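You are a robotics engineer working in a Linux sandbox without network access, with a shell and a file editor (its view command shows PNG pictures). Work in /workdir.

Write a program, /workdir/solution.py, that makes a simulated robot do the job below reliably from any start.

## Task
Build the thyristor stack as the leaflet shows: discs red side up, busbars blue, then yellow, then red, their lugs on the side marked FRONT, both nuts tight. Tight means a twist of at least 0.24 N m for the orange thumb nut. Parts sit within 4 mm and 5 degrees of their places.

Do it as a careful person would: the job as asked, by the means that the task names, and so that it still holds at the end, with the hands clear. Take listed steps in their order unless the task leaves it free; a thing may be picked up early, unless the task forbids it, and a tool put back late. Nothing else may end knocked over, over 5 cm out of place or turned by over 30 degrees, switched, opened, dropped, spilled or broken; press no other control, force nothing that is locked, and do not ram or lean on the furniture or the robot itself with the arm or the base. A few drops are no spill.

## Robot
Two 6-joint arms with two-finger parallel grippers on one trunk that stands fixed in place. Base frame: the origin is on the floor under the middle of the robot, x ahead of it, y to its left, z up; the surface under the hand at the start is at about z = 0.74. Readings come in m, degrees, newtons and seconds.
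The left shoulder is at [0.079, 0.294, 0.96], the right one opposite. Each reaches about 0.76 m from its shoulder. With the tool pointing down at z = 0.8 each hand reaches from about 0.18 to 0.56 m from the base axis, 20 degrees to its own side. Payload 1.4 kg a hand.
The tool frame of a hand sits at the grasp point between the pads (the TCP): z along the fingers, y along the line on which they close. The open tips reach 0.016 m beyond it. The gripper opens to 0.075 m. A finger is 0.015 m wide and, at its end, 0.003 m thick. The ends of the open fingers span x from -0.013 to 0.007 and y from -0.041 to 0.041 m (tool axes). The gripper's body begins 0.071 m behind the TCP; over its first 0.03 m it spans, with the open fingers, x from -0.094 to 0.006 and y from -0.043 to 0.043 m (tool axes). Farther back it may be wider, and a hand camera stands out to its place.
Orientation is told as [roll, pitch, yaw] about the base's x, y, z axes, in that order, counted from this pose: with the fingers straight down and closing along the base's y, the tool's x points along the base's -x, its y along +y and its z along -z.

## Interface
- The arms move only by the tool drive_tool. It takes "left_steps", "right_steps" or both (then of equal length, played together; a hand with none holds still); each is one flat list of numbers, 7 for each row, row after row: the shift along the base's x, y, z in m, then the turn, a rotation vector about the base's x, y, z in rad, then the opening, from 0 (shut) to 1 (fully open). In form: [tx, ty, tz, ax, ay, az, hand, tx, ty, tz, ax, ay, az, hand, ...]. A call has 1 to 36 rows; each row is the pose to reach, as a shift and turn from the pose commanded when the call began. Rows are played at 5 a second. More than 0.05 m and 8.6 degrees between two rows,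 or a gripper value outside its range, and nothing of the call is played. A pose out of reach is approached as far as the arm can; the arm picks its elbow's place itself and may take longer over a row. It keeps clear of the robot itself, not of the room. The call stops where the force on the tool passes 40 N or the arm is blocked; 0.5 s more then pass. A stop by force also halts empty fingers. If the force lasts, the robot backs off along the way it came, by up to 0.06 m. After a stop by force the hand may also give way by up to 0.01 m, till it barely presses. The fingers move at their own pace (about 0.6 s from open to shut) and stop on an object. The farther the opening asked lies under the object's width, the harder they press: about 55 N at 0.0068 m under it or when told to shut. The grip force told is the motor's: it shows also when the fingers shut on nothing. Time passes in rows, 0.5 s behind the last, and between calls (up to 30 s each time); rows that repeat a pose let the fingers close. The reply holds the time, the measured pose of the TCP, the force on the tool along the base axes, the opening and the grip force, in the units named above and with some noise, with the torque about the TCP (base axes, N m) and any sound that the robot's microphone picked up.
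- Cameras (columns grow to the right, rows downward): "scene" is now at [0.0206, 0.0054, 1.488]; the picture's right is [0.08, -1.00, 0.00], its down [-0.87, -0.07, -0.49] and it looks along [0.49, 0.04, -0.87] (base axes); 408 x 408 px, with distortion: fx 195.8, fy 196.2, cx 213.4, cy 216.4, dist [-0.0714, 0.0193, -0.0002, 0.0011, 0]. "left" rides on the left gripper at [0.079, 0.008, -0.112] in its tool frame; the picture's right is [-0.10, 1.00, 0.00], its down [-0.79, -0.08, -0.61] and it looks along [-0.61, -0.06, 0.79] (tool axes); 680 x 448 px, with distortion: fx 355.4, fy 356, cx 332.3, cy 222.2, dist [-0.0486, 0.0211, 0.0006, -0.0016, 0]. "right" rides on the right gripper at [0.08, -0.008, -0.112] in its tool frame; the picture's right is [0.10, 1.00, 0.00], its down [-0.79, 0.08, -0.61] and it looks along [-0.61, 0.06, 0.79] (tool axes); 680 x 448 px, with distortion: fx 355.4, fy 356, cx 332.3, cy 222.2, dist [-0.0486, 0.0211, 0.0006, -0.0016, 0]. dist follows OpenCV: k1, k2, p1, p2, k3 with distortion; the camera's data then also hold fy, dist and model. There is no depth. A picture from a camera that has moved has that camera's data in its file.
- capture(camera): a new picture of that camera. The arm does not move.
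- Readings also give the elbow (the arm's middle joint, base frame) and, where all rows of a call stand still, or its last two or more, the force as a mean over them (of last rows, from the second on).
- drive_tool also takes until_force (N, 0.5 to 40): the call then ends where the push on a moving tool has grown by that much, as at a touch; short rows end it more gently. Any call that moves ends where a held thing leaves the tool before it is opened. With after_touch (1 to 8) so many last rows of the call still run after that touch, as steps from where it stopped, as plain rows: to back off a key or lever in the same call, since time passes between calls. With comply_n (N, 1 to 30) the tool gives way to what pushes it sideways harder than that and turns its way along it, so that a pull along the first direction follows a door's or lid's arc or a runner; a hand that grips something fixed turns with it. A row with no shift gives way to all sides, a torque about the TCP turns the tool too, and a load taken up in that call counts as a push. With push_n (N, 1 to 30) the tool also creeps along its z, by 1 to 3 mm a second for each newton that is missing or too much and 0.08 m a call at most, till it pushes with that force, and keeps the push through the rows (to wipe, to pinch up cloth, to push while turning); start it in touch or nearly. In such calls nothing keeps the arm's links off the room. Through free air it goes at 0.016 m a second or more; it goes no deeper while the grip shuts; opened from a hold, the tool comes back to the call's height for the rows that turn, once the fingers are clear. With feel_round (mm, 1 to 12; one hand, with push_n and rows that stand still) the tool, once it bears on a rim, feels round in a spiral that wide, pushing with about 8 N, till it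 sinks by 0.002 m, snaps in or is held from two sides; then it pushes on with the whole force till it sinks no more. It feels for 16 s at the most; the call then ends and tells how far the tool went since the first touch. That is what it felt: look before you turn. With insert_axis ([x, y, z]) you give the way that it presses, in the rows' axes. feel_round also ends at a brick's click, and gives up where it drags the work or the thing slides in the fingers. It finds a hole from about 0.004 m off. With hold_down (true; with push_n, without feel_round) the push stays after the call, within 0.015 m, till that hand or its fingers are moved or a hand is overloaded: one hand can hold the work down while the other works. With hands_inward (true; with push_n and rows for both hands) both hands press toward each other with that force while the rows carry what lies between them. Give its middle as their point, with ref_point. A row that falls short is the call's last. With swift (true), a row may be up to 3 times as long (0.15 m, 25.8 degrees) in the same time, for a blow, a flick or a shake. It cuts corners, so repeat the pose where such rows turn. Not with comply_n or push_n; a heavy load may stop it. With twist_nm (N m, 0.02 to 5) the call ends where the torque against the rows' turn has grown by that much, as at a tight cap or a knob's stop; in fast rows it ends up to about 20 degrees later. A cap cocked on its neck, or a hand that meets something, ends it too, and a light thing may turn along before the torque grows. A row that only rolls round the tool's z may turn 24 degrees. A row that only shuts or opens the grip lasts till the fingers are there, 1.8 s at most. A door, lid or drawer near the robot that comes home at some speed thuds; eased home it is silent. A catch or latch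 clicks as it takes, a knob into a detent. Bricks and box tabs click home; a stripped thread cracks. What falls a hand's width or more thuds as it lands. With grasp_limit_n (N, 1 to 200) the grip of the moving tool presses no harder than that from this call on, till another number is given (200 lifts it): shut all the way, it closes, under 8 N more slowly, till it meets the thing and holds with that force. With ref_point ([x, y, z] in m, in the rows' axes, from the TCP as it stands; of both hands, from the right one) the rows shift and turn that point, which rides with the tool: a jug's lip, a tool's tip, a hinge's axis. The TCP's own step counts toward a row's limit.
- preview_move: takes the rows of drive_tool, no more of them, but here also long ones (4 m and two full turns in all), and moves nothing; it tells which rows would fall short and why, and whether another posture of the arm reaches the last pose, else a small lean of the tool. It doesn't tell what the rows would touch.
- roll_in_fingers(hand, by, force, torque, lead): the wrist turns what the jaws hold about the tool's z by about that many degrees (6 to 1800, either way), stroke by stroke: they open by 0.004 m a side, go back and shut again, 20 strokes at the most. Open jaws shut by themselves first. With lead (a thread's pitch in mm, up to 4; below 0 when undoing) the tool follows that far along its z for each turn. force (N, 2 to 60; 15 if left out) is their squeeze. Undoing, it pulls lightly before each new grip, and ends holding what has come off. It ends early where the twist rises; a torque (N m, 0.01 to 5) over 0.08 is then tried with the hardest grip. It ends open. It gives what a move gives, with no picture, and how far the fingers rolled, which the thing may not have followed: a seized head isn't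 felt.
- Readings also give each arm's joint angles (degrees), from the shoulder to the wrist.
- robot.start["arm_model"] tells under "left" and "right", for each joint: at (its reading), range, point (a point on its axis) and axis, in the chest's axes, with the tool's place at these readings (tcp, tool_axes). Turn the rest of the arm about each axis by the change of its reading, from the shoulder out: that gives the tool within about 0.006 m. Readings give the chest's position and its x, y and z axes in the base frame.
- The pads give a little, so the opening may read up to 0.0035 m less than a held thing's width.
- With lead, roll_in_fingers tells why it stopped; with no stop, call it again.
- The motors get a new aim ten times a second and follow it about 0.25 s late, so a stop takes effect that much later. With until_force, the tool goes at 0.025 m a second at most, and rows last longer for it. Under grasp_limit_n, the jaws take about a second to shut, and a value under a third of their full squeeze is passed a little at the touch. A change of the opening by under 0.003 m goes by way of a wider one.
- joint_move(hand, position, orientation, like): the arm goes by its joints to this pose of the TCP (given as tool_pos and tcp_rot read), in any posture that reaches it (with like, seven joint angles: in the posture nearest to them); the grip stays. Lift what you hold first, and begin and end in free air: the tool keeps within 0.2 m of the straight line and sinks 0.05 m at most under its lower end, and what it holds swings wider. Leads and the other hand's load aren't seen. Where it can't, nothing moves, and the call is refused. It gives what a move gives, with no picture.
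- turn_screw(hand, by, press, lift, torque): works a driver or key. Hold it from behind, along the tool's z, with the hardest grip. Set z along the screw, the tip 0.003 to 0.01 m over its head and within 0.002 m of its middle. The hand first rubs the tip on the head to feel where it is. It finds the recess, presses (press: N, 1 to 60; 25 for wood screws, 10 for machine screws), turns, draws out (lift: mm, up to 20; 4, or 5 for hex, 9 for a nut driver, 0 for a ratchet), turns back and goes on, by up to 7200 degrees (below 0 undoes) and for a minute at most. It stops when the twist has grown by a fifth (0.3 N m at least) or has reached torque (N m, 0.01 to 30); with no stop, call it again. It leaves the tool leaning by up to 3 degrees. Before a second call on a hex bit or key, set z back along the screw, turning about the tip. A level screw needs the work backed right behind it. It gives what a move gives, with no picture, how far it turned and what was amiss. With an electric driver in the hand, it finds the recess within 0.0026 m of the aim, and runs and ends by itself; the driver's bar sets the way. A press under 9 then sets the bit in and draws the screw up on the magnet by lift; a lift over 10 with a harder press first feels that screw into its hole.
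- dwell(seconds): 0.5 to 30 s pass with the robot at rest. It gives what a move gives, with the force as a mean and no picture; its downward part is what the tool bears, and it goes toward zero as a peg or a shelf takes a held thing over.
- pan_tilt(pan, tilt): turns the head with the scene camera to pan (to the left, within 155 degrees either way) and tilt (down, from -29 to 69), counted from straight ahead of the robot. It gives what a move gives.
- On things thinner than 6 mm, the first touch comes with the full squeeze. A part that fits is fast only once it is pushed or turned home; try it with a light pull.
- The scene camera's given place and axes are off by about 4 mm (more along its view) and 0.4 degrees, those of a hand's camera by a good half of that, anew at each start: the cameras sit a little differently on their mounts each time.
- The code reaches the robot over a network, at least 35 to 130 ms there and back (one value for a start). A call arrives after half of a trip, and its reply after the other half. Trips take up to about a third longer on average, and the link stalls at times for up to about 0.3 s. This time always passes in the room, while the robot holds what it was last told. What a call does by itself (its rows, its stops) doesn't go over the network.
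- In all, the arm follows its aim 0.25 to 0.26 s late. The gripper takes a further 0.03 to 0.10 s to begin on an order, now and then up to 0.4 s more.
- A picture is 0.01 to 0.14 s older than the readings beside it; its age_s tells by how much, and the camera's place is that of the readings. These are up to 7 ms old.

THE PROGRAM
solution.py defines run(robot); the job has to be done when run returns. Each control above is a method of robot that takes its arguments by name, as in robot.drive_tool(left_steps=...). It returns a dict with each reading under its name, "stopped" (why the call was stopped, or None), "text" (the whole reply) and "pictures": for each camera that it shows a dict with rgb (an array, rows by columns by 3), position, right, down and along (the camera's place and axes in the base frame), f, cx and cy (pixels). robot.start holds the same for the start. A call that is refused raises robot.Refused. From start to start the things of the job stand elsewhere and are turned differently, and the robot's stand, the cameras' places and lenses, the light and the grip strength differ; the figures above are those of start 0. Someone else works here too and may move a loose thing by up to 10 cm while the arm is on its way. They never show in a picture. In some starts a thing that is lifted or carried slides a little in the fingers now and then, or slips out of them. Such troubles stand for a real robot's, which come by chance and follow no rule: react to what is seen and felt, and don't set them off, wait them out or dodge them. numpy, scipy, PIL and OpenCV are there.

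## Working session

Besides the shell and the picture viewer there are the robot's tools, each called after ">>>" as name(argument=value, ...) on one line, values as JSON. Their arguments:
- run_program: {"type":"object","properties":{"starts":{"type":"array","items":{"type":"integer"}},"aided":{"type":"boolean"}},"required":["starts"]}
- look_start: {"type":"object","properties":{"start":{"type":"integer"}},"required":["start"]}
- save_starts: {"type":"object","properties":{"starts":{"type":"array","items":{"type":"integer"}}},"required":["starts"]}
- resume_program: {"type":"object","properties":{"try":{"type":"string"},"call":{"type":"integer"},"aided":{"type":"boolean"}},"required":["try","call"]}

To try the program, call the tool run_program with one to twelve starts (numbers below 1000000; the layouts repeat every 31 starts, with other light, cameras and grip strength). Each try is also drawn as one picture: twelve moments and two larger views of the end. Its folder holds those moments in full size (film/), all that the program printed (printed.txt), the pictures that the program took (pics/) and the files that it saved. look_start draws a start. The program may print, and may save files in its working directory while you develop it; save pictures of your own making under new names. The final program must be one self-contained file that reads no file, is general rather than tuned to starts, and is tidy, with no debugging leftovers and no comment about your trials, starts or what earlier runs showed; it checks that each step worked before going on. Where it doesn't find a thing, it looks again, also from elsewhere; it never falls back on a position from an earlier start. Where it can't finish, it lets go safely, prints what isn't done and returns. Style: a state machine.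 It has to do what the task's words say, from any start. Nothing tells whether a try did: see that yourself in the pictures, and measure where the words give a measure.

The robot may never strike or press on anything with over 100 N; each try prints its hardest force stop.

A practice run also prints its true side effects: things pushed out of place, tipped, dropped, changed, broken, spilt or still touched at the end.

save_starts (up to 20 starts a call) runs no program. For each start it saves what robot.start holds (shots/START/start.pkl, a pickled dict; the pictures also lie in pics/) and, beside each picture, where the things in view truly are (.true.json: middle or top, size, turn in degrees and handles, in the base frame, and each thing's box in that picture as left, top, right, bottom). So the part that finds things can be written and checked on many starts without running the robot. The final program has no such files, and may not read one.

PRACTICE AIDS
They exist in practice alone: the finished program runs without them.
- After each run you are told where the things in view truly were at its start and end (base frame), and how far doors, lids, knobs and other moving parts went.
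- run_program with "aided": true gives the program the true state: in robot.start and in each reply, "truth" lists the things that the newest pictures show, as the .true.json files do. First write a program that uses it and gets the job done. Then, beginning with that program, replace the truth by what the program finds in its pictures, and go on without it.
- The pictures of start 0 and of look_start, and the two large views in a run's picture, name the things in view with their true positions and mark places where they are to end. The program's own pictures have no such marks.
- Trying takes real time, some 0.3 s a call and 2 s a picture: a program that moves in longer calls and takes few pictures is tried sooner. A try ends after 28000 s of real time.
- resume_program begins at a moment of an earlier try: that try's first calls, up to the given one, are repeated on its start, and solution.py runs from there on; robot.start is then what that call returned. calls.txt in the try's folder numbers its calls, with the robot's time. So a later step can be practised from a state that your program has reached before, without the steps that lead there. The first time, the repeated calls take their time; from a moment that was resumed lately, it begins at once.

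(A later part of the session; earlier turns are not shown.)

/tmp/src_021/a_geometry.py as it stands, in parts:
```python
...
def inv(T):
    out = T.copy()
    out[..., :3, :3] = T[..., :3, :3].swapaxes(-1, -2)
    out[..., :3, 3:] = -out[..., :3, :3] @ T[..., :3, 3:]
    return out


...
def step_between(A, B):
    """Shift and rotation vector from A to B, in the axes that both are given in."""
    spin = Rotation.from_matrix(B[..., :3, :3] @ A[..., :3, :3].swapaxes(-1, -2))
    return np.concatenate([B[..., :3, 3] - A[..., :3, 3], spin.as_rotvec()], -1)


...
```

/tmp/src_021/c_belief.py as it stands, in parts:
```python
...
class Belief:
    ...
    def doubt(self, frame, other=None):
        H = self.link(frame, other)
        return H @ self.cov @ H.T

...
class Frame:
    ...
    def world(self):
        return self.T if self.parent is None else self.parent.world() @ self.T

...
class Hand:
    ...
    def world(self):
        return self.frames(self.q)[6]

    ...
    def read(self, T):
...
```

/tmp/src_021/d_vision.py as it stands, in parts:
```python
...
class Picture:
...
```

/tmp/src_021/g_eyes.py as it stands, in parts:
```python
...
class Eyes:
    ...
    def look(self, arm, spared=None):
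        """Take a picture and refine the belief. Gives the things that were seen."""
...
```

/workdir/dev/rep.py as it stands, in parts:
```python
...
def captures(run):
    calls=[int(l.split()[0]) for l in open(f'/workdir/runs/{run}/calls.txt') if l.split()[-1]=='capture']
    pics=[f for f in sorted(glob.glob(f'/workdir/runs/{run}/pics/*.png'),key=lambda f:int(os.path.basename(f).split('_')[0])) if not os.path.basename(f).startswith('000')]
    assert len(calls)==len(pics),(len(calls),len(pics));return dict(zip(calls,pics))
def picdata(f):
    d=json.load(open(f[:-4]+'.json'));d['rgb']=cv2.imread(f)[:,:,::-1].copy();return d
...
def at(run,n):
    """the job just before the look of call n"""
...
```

```bash
cd /workdir; grep -E "^#(1[4-9][0-9]|30[0-9]|31[0-9]|32[0-9]) " runs/021_start6/log.txt | cut -c1-240
```

```text
#140  look r seen 5 innov 1.3   inhand [-1.59 -0.13  0.45 -0.3  -0.14  0.04]
#140  both cool n 2 l0.70/107/1 r0.83/24/1 moved 1.4 true-est [-10.94  -8.64   0.86] tilt 1  inhand [-1.35 -0.19  0.5  -0.32 -0.13  0.18]
#146  wiggle 2.5 [-1.28  0.08  6.13  0.41  0.72  0.23] -> [-1.46  0.43  6.43  0.09  1.02  0.55]
#147  wiggle 4.0 [-1.46  0.43  6.43  0.09  1.02  0.55] -> [-1.5   0.4   6.41  0.19  1.13  0.49]
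#148  look l seen 5 innov 0.3   inhand [-1.33 -0.19  0.49 -0.32 -0.13  0.18]
#149  look r seen 7 innov 0.7 blue!0.27/26/3 disc!0.67/27/1 insu!0.47/30/4  inhand [-1.38 -0.19  0.53 -0.32 -0.14  0.18]
#149  both cool n 2 l0.82/93/22 r1.00/14/0 moved 2.3 true-est [-10.53  -7.69   0.6 ] tilt 3  inhand [-0.82 -0.66 -2.34 -0.18 -3.22  0.53]
#152 CHECK 446s 
#153  look l seen 6 innov 0.1  
#154  look r seen 10 innov 1.2 yell!0.82/22/1 insu!0.40/35/3 
#154  both cool n 2 l0.95/99/1 r0.56/27/1 moved 1.0 true-est [-11.07  -7.28   0.79] tilt 0  seat [ 0.08  1.09  0.51  0.81 -0.05 -0.4 ]
#154 CHOOSE 451s 
#154 FETCH 456s disc left cost 5.7 lean 69 at [0. 0. 8.] w50 from [  23. -187.]/49 to STACK tilt 1 z 59
#157  look l seen 10 innov 1.1  | disc 0.65/46/1 true-est [-5.56 -6.86 -0.08] tilt 0
#164  look l seen 10 innov 0.8 red !0.59/27/2 | disc 0.71/42/1 true-est [-6.65 -9.08 -0.14] tilt 1 inhand [ 1.03  0.07 -0.45  0.11  0.55 -0.08]
#164 BRING 491s 
#165   STOP stopped in row 9 (left hand): the held thing left the tool; the commanded pose is now the measured one
#165 TROUBLE the disc slipped out
#165 RECOVER 497s 
#165 AFTER_DROP 497s 
#166 CHOOSE 499s 
#166 SEARCH 499s 
#169  found disc  true-est [-0.22 -6.5  10.42] tilt 0
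#169  look r seen 11 innov 0.7  | disc 0.40/43/14 true-est [-0.22 -6.5  10.42] tilt 0
#169  room mat [-262.54 -251.43] [275.55 718.23] leaflet [-16.55 311.03  -0.21] 7 lost [] owed 249 odd 21
#169 SEARCH 512s 
#169 CHOOSE 512s 
#169 FETCH 515s disc right cost 9.2 lean 0 at [ 0. -0.  6.] w50 from [ 52. -86.]/46 to [ -22. -179.]/-4
#171  look r seen 7 innov 0.5  | disc 0.85/59/28 true-est [-7.37 -5.88  0.1 ] tilt 0
#177  look r seen 7 innov 0.2  | disc 0.84/57/1 true-est [-7.65 -5.72  0.76] tilt 0 inhand [ 0.84 -0.24 -0.54 -0.02 -0.1  -0.01]
#177 SET_ASIDE 541s 
#178   STOP stopped in row 12 (right hand): the held thing left the tool; the commanded pose is now the measured one
#178 TROUBLE the disc slipped out
#178 RECOVER 547s 
#178 AFTER_DROP 547s 
#179 CHOOSE 550s 
#179 SEARCH 550s 
#181  found disc moved 55 true-est [-6.85 -7.04  0.09] tilt 0
#181  look r seen 7 innov 0.5 disc!0.17/30/2 | disc 0.17/30/2 true-est [  27.     18.34 8963.58] tilt 0
#181  room mat [-262.04 -251.16] [275.68 718.29] leaflet [-16.26 311.05  -0.19] 7 lost ['disc'] owed 351 odd 4
#181 SEARCH 557s 
#183  look r seen 10 innov 0.7 disc!0.36/25/11 | disc 0.36/25/11 true-est [  21.93   12.37 8963.6 ] tilt 0
#183  room mat [-261.73 -251.05] [275.5  718.15] leaflet [-16.11 310.96   0.04] 6 lost ['disc'] owed 253 odd 4
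#183 SEARCH 567s 
#186  found disc  true-est [ -6.79 -15.8    4.73] tilt 0
#186  look l seen 7 innov 0.6  | disc 0.64/39/14 true-est [ -6.79 -15.8    4.73] tilt 0
#186  room mat [-261.69 -250.93] [275.52 718.25] leaflet [-16.1  310.96   0.02] 6 lost [] owed 227 odd 4
#186 SEARCH 578s 
#186 CHOOSE 578s 
#186 FETCH 580s disc left cost 10.9 lean 66 at [-0. -0.  8.] w50 from [  35. -129.]/83 to STACK tilt 4 z 60
#191  look l seen 10 innov 0.2  | disc 0.67/55/1 true-est [-7.2  -6.79 -0.1 ] tilt 0
#198  look l seen 10 innov 0.4  | disc 0.68/38/1 true-est [-6.97 -8.64 -0.17] tilt 1 inhand [ 1.15 -0.29 -0.35  0.4   0.32 -0.18]
#198 BRING 606s 
#302  look l seen 9 innov 1.0  
#303  look r seen 7 innov 0.5 yell!0.67/21/6 
#303  both cool n 2 l0.81/96/1 r0.87/101/2 moved 1.7 true-est [-9.78 -9.56  1.15] tilt 0  seat [-1.21  1.07 -0.07  0.62  0.26 -0.57]
#303 CHOOSE 901s 
#303 FETCH 902s disc right cost 2.5 lean 10 at [0. 0. 6.] w50 from [-104. -117.]/6 to STACK tilt 1 z 104
#306  look r seen 4 innov 1.0  | disc 0.87/60/1 true-est [ -5.63 -11.94   0.02] tilt 0
#312  look r seen 4 innov 0.9  | disc 0.91/58/2 true-est [ -5.11 -12.77   1.64] tilt 1 inhand [-1.6   0.03  0.64 -0.03  0.59  0.01]
#312 BRING 916s 
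#313   STOP stopped in row 9 (right hand): the held thing left the tool; the commanded pose is now the measured one
#313 TROUBLE the disc slipped out
#313 RECOVER 920s 
#313 AFTER_DROP 920s 
#314 CHOOSE 921s 
#314 SEARCH 921s 
#317  found disc  true-est [ -2.98 -14.95   5.35] tilt 0
#317  look r seen 9 innov 0.9  | disc 0.38/39/14 true-est [ -2.98 -14.95   5.35] tilt 0
#317  room mat [-263.09 -251.75] [275.61 718.29] leaflet [-16.59 310.54  -1.15] 7 lost [] owed 261 odd 9
#317 SEARCH 927s 
#317 CHOOSE 927s 
#317 HAUL 942s disc SHOVE way [ 45. -17.  -0.] tilt 2 left cost 0.8 from [ -87. -100.]/1 to [ -41. -109.]/-10 joints [-31.75  57.13  59.73  23.38 -18.54  34.38]
#320  look l seen 10 innov 0.6 yell!0.43/23/1 insu!0.39/23/1 disc!0.42/33/1 | disc 0.83/60/22 true-est [ -6.5  -12.7    0.81] tilt 0
#323  look l seen 10 innov 0.4 yell!0.39/23/2 insu!0.26/23/0 disc!0.44/27/2 | disc 0.70/60/2 true-est [ -6.64 -12.63   0.74] tilt 0
```

```bash
cd /workdir; grep -E "^#(39[0-9]|40[0-9]|41[0-9]) " runs/021_start4/log.txt | cut -c1-240; echo; grep -E "^#(9[0-9]|10[0-9]|21[0-9]|22[0-9]|23[0-9]|4[3-7][0-9]) " runs/021_start5/log.txt | cut -c1-240
```

```text
#392  look l seen 8 innov 1.1 insu!0.53/30/2 | clam 0.87/38/1 true-est [ 0.25 -4.96  0.45] tilt 0 inhand [-0.05  0.06  0.97 -0.63 -0.    0.22]
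#392 SET_ASIDE 1010s 
#399  look l seen 4 innov 1.0  | clam 0.88/52/0 true-est [ 0.89 -3.8  -0.  ] tilt 0
#399 CHOOSE 1028s 
#399 FETCH 1028s clamp bar right cost 3.5 lean 44 at [-0.  0.  7.] w30 from [ -64. -132.]/178 to STACK tilt 0 z 167
#402  look r seen 1 innov 0.5 clam!0.24/58/7 | clam 0.24/58/7 true-est [69.51 -5.18 -0.05] tilt 0
#402 TROUBLE the clamp bar is not seen
#402 RECOVER 1036s 
#405 CHOOSE 1041s 
#405 SEARCH 1041s 
#407  look l seen 9 innov 1.3  
#407  room mat [-278.06 -251.44] [275.47 750.78] leaflet [-33.42 311.8   -0.01] 3 lost ['clamp bar'] owed 336 odd 3
#407 SEARCH 1045s 
#409  found clamp bar  true-est [ 0.23 -2.95 -0.05] tilt 0
#409  look l seen 4 innov 0.6  | clam 0.78/32/1 true-est [ 0.23 -2.95 -0.05] tilt 0
#409  room mat [-278.63 -251.44] [276.22 751.51] leaflet [-33.25 311.8   -0.01] 3 lost [] owed 291 odd 3
#409 SEARCH 1050s 
#409 CHOOSE 1050s 
#409 FETCH 1050s clamp bar right cost 4.1 lean 35 at [-20.  -0.   7.] w30 from [   6. -133.]/178 to STACK tilt 0 z 167
#412  look r seen 9 innov 0.4 disc!0.45/29/0 | clam 0.83/58/1 true-est [ 0.35 -2.88  0.  ] tilt 0
#418  look r seen 9 innov 1.3 insu!0.50/28/0 | clam 0.88/48/2 true-est [ 2.48 -4.13 -0.07] tilt 0 inhand [ 1.29 -0.25 -1.43 -0.04  0.23 -0.75]
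#418 BRING 1065s 

#90  look l seen 2 innov 0.9  | cool 0.82/94/0 true-est [-1.85 17.33  0.37] tilt 0 inhand [-0.13 -0.15 -0.16  0.18 -0.27  0.06]
#90 SET_ASIDE 224s 
#97  look l seen 13 innov 0.4  | cool 0.93/94/1 true-est [-2.01 12.4   0.4 ] tilt 0
#97 CHOOSE 242s 
#97 FETCH 242s cooling block right cost 5.6 lean 56 at [48. -0. 10.] w56 from [   1. -153.]/-54 to STACK tilt 2 z 37
#101  look r seen 7 innov 1.6 cool!0.67/81/2 disc!0.63/65/8 disc!0.66/64/16 | cool 0.67/81/2 true-est [-2.47 12.65  0.96] tilt 0
#101 TROUBLE the cooling block is not seen
#101 RECOVER 253s 
#105 CHOOSE 261s 
#105 SEARCH 261s 
#108  found cooling block  true-est [-0.72 12.56  3.33] tilt 0
#108  look l seen 11 innov 2.4 blue!0.58/36/12 | cool 0.12/102/2 true-est [-0.72 12.56  3.33] tilt 0
#108  room mat [-285.16 -249.7 ] [280.59 773.43] leaflet [  5.46 309.98  -0.25] -6 lost [] owed 289 odd 16
#108 SEARCH 268s 
#108 CHOOSE 268s 
#108 FETCH 268s cooling block right cost 15.3 lean 44 at [48. -0. 10.] w56 from [-172.  -91.]/-0 to [-44. 165.]/-6
#213  wiggle 2.5 [ 0.9  -0.27  4.77  0.51  0.07 -0.04] -> [-0.34 -0.32  3.34  0.31 -0.06  0.02]
#217 CHECK 635s 
#218  look r seen 12 innov 0.1  
#219  look l seen 8 innov 1.0 disc!0.50/26/3 insu!0.52/25/1 
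#219  both yell n 2 r0.71/55/1 l0.62/39/1 r0.80/55/1 l0.72/39/3 moved 0.8 true-est [ 2.17 11.99 -0.05] tilt 0  seat [ 0.07 -0.59  0.44  0.46 -0.48  0.56]
#219 CHOOSE 639s 
#219 FETCH 639s cooling block right cost 4.7 lean 56 at [34.  0. 10.] w56 from [   3. -152.]/-53 to STACK tilt 0 z 82
#224  look r seen 8 innov 1.2 cool!0.65/81/2 disc!0.61/64/13 | cool 0.65/81/2 true-est [-0.27 12.3   2.07] tilt 0
#224 TROUBLE the cooling block is not seen
#224 RECOVER 655s 
#227 CHOOSE 666s 
#227 SEARCH 666s 
#230  found cooling block  true-est [-1.46 11.74  0.88] tilt 0
#230  look l seen 10 innov 0.3 disc!0.50/22/1 | cool 0.19/58/0 true-est [-1.46 11.74  0.88] tilt 0
#230  room mat [-284.11 -246.63] [276.84 773.83] leaflet [  3.67 312.47  -0.44] -6 lost [] owed 353 odd 13
#230 SEARCH 672s 
#230 CHOOSE 672s 
#230 FETCH 672s cooling block right cost 5.0 lean 52 at [34.  0. 10.] w56 from [   4. -151.]/-53 to STACK tilt 0 z 82
#234  look r seen 11 innov 0.9 thum!0.67/30/4 | cool 0.77/91/6 true-est [-1.77 11.85  0.72] tilt 0
#430  look r seen 10 innov 0.1   inhand [-0.71 -0.22 -0.38 -0.    0.31  0.04]
#431  look l seen 5 innov 1.8   inhand [-0.74 -0.21 -0.34  0.    0.3   0.05]
#431  both insu n 2 r0.61/38/2 l0.54/50/0 r0.78/37/1 l0.59/51/7 l0.57/51/0 r0.63/38/5 moved 3.7 true-est [ 2.45 13.25  0.02] tilt 0  inhand [-1.75 -1.69 -0.33 -1.65  0.9  -0.12]
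#437 CHECK 1146s 
#438  look r seen 10 innov 0.1  
#439  look l seen 6 innov 0.7  
#439  both insu n 2 r0.65/49/1 l0.60/63/8 r0.62/50/1 l0.57/63/12 l0.67/55/1 r0.49/51/11 moved 0.2 true-est [ 2.06 12.8   0.56] tilt 0  seat [-0.23 -0.09 -0.16  0.13  0.63  0.07]
#439 CHOOSE 1150s 
#439 HAUL 1151s clamp bar left cost 26.2 from [-191.   96.]/17 to [-178.   10.]/-75 joints [-20.99  83.18  19.59   6.18 -24.82  52.53]
#442  look l seen 4 innov 0.1  | clam 0.97/35/3 true-est [6.91 8.92 3.03] tilt 0
#442 TROUBLE the left arm does not reach that far
#442 RECOVER 1157s 
#447 CHOOSE 1167s 
#447 HAUL 1168s clamp bar left cost 28.4 from [-193.  105.]/17 to [-201.   -1.]/-90 joints [-19.87  87.08  16.     0.3   -4.13  51.62]
#452  look l seen 2 innov 1.7  | clam 0.72/71/15 true-est [6.84 5.92 3.51] tilt 0
#457  look l seen 1 innov 0.1  | clam 0.88/59/1 true-est [12.45  3.73  2.98] tilt 0
#457 TROUBLE the left arm does not reach that far
#457 RECOVER 1182s 
#462 CHOOSE 1192s 
#462 HAUL 1193s clamp bar left cost 31.5 from [-199.  110.]/16 to [-207.    4.]/-91 joints [-19.99  87.03  20.45  -8.43  -3.38  55.65]
#467  look l seen 2 innov 3.3  | clam 0.73/71/28 true-est [10.72  5.18  4.12] tilt 0
#470  look l seen 1 innov 1.0  | clam 0.71/62/9 true-est [10.35  5.29  4.25] tilt 0
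#477  look l seen 3 innov 0.7  | clam 0.94/71/26 true-est [ 2.78 14.18  3.17] tilt 0
#477 CHOOSE 1224s 
#477 HAUL 1225s clamp bar left cost 22.0 from [-176.   -5.]/43 to [-145. -111.]/-69 joints [-13.39  58.54  64.27  -8.15  -4.52   1.37]
#479  look l seen 1 innov 1.8  | clam 0.93/71/7 true-est [ 2.48 15.68  3.05] tilt 0
```

```bash
cd /workdir; cat > /tmp/q3.py <<'EOF'
exec(open('/workdir/dev/rep.py').read())
PAL=np.array([[60,140,90],[0,0,0],[200,200,200],[90,110,140],[0,60,255],[255,255,0],[255,0,0],[255,130,0],[220,140,100],[110,50,30],[170,150,30],[230,200,150]],np.uint8)
ims=[]
for run,n in [x.split(':') for x in sys.argv[1:]]:
    d=picdata(captures(run)[int(n)]);p=Picture(d)
    ims.append(np.hstack([d['rgb'][::-1,::-1],PAL[p.labels][::-1,::-1]])[:,:,::-1])
cv2.imwrite('/workdir/m.png',np.vstack(ims))
EOF
rm -f m.png; OMP_NUM_THREADS=1 timeout 100 python3 /tmp/q3.py 021_start5:101 021_start5:224 021_start5:234
```

```text
(no output)
```

View /workdir/m.png

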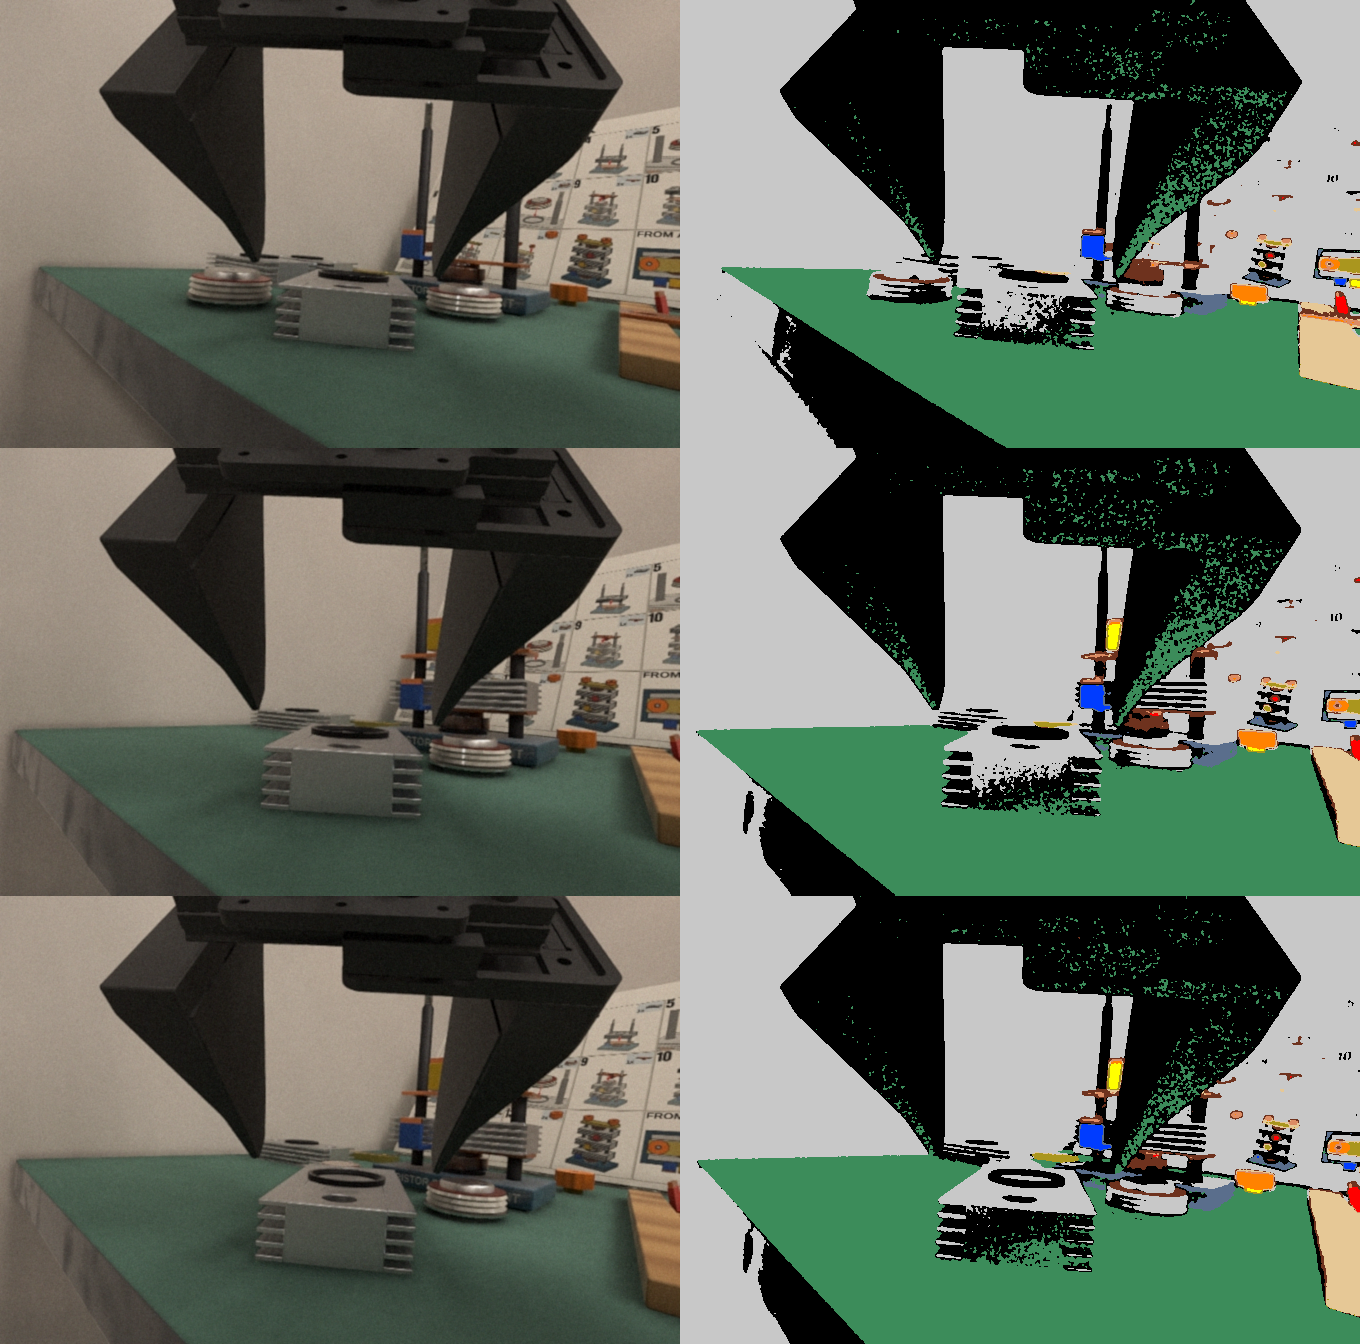

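```bash
cd /workdir; cat > /tmp/q4.py <<'EOF'
exec(open('/workdir/dev/rep.py').read())
os.makedirs('/tmp/q2',exist_ok=True);os.chdir('/tmp/q2')
def log(job,*a): print('#%d'%job.robot.n,*a)
_f=Eyes.fit;_a=Eyes.accept
def fit(s,a,t,*k,**kw):
    f=_f(s,a,t,*k,**kw);x=step_between(np.eye(4),inv(inv(a.eye.world())@t.world())@f.T)*U
    print('  fit',t.shape.name,'slack' if k else '','%.2f/%d/%.0f'%(f.share,f.count,f.surprise),x,'sd',np.sqrt(np.diag(s.belief.doubt(t,a.eye)))*U);return f
def accept(s,a,t,f): print('   accept');_a(s,a,t,f)
Eyes.fit=fit;Eyes.accept=accept
ims=[]
for run,n in [x.split(':') for x in sys.argv[1:]]:
    job,arm=at(run,int(n));job.eyes.look(arm);ims.append(cv2.imread('dbg_%03d.jpg'%int(n)))
cv2.imwrite('/workdir/m.png',np.vstack(ims))
EOF
rm -f m.png; OMP_NUM_THREADS=1 timeout 100 python3 /tmp/q4.py 021_start5:101 021_start5:224
```

```text
  fit busbar rest  0.79/48/10 [ 0.69  1.06  2.28  0.7  -0.07 -0.4 ] sd [1.41 1.07 1.18 0.25 0.28 0.19]
   accept
  fit cooling block  0.45/53/1 [-0.04 -0.34  0.82 -0.04  0.1  -0.01] sd [0.36 1.08 1.28 0.19 0.24 0.17]
  fit cooling block  0.54/70/0 [-0.07 -0.37  0.3  -0.04 -0.02  0.02] sd [0.34 1.09 1.27 0.2  0.24 0.19]
   accept
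  fit clamp bar  0.12/17/0 [-0.05 -0.05  0.02  0.03 -0.02  0.01] sd [0.5  0.88 0.37 0.22 0.13 0.17]
  fit foot  0.62/123/48 [ 0.29  2.51  0.09 -1.37 -0.15 -1.38] sd [0.32 0.88 0.35 0.38 0.25 0.39]
  fit red busbar  0.89/9/1 [ 0.09  0.17 -0.45  0.07 -0.07 -0.  ] sd [0.74 0.39 0.5  0.27 0.22 0.18]
  fit cooling block  0.26/81/8 [ 0.95 -1.06  0.69 -0.26 -0.5  -0.11] sd [0.75 0.53 0.43 0.26 0.22 0.25]
  fit blue busbar  0.55/40/2 [-0.03 -0.26  0.08 -0.37 -0.06  0.05] sd [0.35 0.77 0.34 0.36 0.25 0.28]
   accept
  fit disc  0.42/64/12 [ 0.41  0.08  0.78 -0.15  0.12  0.01] sd [0.42 0.54 0.25 0.17 0.18 0.21]
  fit thumb nut  0.00/0/inf [0. 0. 0. 0. 0. 0.] sd [0.53 0.53 0.33 0.19 0.2  0.22]
  fit insulator  0.00/9/0 [ 0.01  0.   -0.04 -0.   -0.01  0.  ] sd [0.45 0.6  0.26 0.25 0.27 0.23]
  fit yellow busbar  0.40/15/0 [ 0.37  0.3  -0.21  0.08 -0.04 -0.13] sd [0.69 1.15 0.51 0.43 0.36 0.82]
  fit insulator  0.14/28/2 [-0.   -0.09  0.46 -0.08  0.07  0.03] sd [0.77 0.37 0.38 0.48 0.57 0.4 ]
  fit thumb nut  0.56/32/3 [ 0.48 -0.24  0.24  0.1  -0.23 -0.08] sd [0.48 0.58 0.39 0.58 0.57 0.22]
   accept
  fit disc  0.45/64/1 [-0.28 -0.   -0.07 -0.16  0.83 -0.  ] sd [0.52 0.72 0.45 0.94 0.9  0.2 ]
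  fit cooling block  0.45/51/1 [ 0.   -0.11  0.34 -0.06  0.01 -0.01] sd [0.34 0.75 0.32 0.16 0.12 0.15]
  fit cooling block slack 0.72/54/10 [ 0.16  0.27 -4.2  -0.27 -4.69 -0.01] sd [0.34 0.75 0.32 0.16 0.12 0.15]
   accept
  fit foot  0.61/122/49 [ 0.12  2.04 -0.04 -1.37 -0.02 -1.33] sd [0.28 0.75 0.3  0.37 0.24 0.39]
  fit foot slack 0.73/120/2 [ 0.69  1.51  0.13 -2.39 -0.79 -2.09] sd [0.28 0.75 0.3  0.37 0.24 0.39]
   accept
  fit cooling block  0.30/81/7 [ 0.6  -0.96  0.62 -0.21 -0.38 -0.17] sd [0.66 0.44 0.39 0.25 0.21 0.24]
  fit cooling block slack 0.65/81/2 [-5.18  1.58  1.97 -0.12 -0.66 -0.43] sd [0.66 0.44 0.39 0.25 0.21 0.24]
  fit disc  0.45/64/12 [ 0.38  0.04  0.79 -0.18  0.15  0.02] sd [0.4  0.52 0.24 0.16 0.17 0.21]
  fit disc slack 0.63/65/7 [ 6.17 -0.32  2.61 -4.29  0.88  0.  ] sd [0.4  0.52 0.24 0.16 0.17 0.21]
  fit insulator  0.58/33/1 [-0.05  0.18  0.15 -0.1   0.3   0.06] sd [1.31 0.61 0.36 0.48 0.52 0.55]
   accept
  fit disc  0.52/64/1 [-0.32 -0.06 -0.02 -0.33  0.87 -0.  ] sd [0.51 0.72 0.44 0.94 0.9  0.2 ]
  fit disc slack 0.67/64/15 [ 0.08 -6.28  6.19 -5.09  1.21  0.  ] sd [0.51 0.72 0.44 0.94 0.9  0.2 ]
#101  look r seen 7 innov 1.6 cool!0.65/81/2 disc!0.63/65/7 disc!0.67/64/15 | cool 0.65/81/2 
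  fit busbar rest  0.96/49/4 [ 1.35  0.29  0.14 -0.03 -0.09 -0.  ] sd [0.81 0.76 0.86 0.19 0.22 0.17]
   accept
  fit foot  0.70/111/8 [-0.03  0.73  1.41  0.04  0.31 -0.15] sd [0.32 0.68 0.54 0.13 0.17 0.2 ]
   accept
  fit cooling block  0.61/77/0 [-0.02 -0.17 -0.18  0.01 -0.11  0.03] sd [0.27 0.58 0.49 0.16 0.15 0.15]
   accept
  fit red busbar  0.00/0/inf [0. 0. 0. 0. 0. 0.] sd [0.49 0.31 0.4  0.16 0.15 0.14]
  fit clamp bar  0.42/19/0 [-0.03 -0.06 -0.19 -0.02  0.01  0.  ] sd [0.35 0.52 0.31 0.17 0.12 0.15]
  fit cooling block  0.79/24/0 [-0.06  0.01  0.04 -0.04 -0.04 -0.  ] sd [0.25 0.45 0.21 0.16 0.12 0.19]
   accept
  fit cooling block  0.46/85/16 [-0.08  0.6   1.36  0.14 -0.25  0.04] sd [0.44 0.38 0.35 0.22 0.21 0.19]
  fit blue busbar  0.72/29/5 [ 0.12  0.4  -0.4   0.25  0.01  0.11] sd [0.29 0.48 0.23 0.24 0.18 0.28]
   accept
  fit yellow busbar  0.78/27/0 [-0.13 -0.   -0.13 -0.05  0.11 -0.01] sd [0.33 0.47 0.28 0.34 0.24 0.28]
   accept
  fit disc  0.00/0/inf [0. 0. 0. 0. 0. 0.] sd [0.42 0.28 0.19 0.24 0.24 0.18]
  fit thumb nut  0.00/0/inf [0. 0. 0. 0. 0. 0.] sd [0.35 0.39 0.26 0.19 0.19 0.25]
  fit insulator  0.43/14/1 [-0.02 -0.04 -0.16 -0.04 -0.03  0.01] sd [0.32 0.38 0.21 0.24 0.25 0.24]
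  fit insulator  0.61/38/0 [-0.06  0.02 -0.06 -0.05  0.07  0.  ] sd [0.47 0.29 0.2  0.29 0.31 0.23]
   accept
  fit thumb nut  0.53/30/1 [-0.14  0.12 -0.12  0.04 -0.1   0.02] sd [0.32 0.42 0.28 0.33 0.36 0.24]
   accept
  fit disc  0.56/64/4 [-0.54  0.18  0.26  1.57 -0.12 -0.  ] sd [0.72 0.58 0.51 0.91 0.92 0.22]
   accept
  fit cooling block  0.22/91/3 [ 0.06 -0.03 -0.12 -0.07  0.35 -0.06] sd [0.39 0.34 0.33 0.21 0.2  0.19]
  fit cooling block slack 0.65/81/2 [-0.61  1.52  2.12  1.7  -0.94  0.04] sd [0.39 0.34 0.33 0.21 0.2  0.19]
#224  look r seen 9 innov 1.1 cool!0.65/81/2 | cool 0.65/81/2 
```

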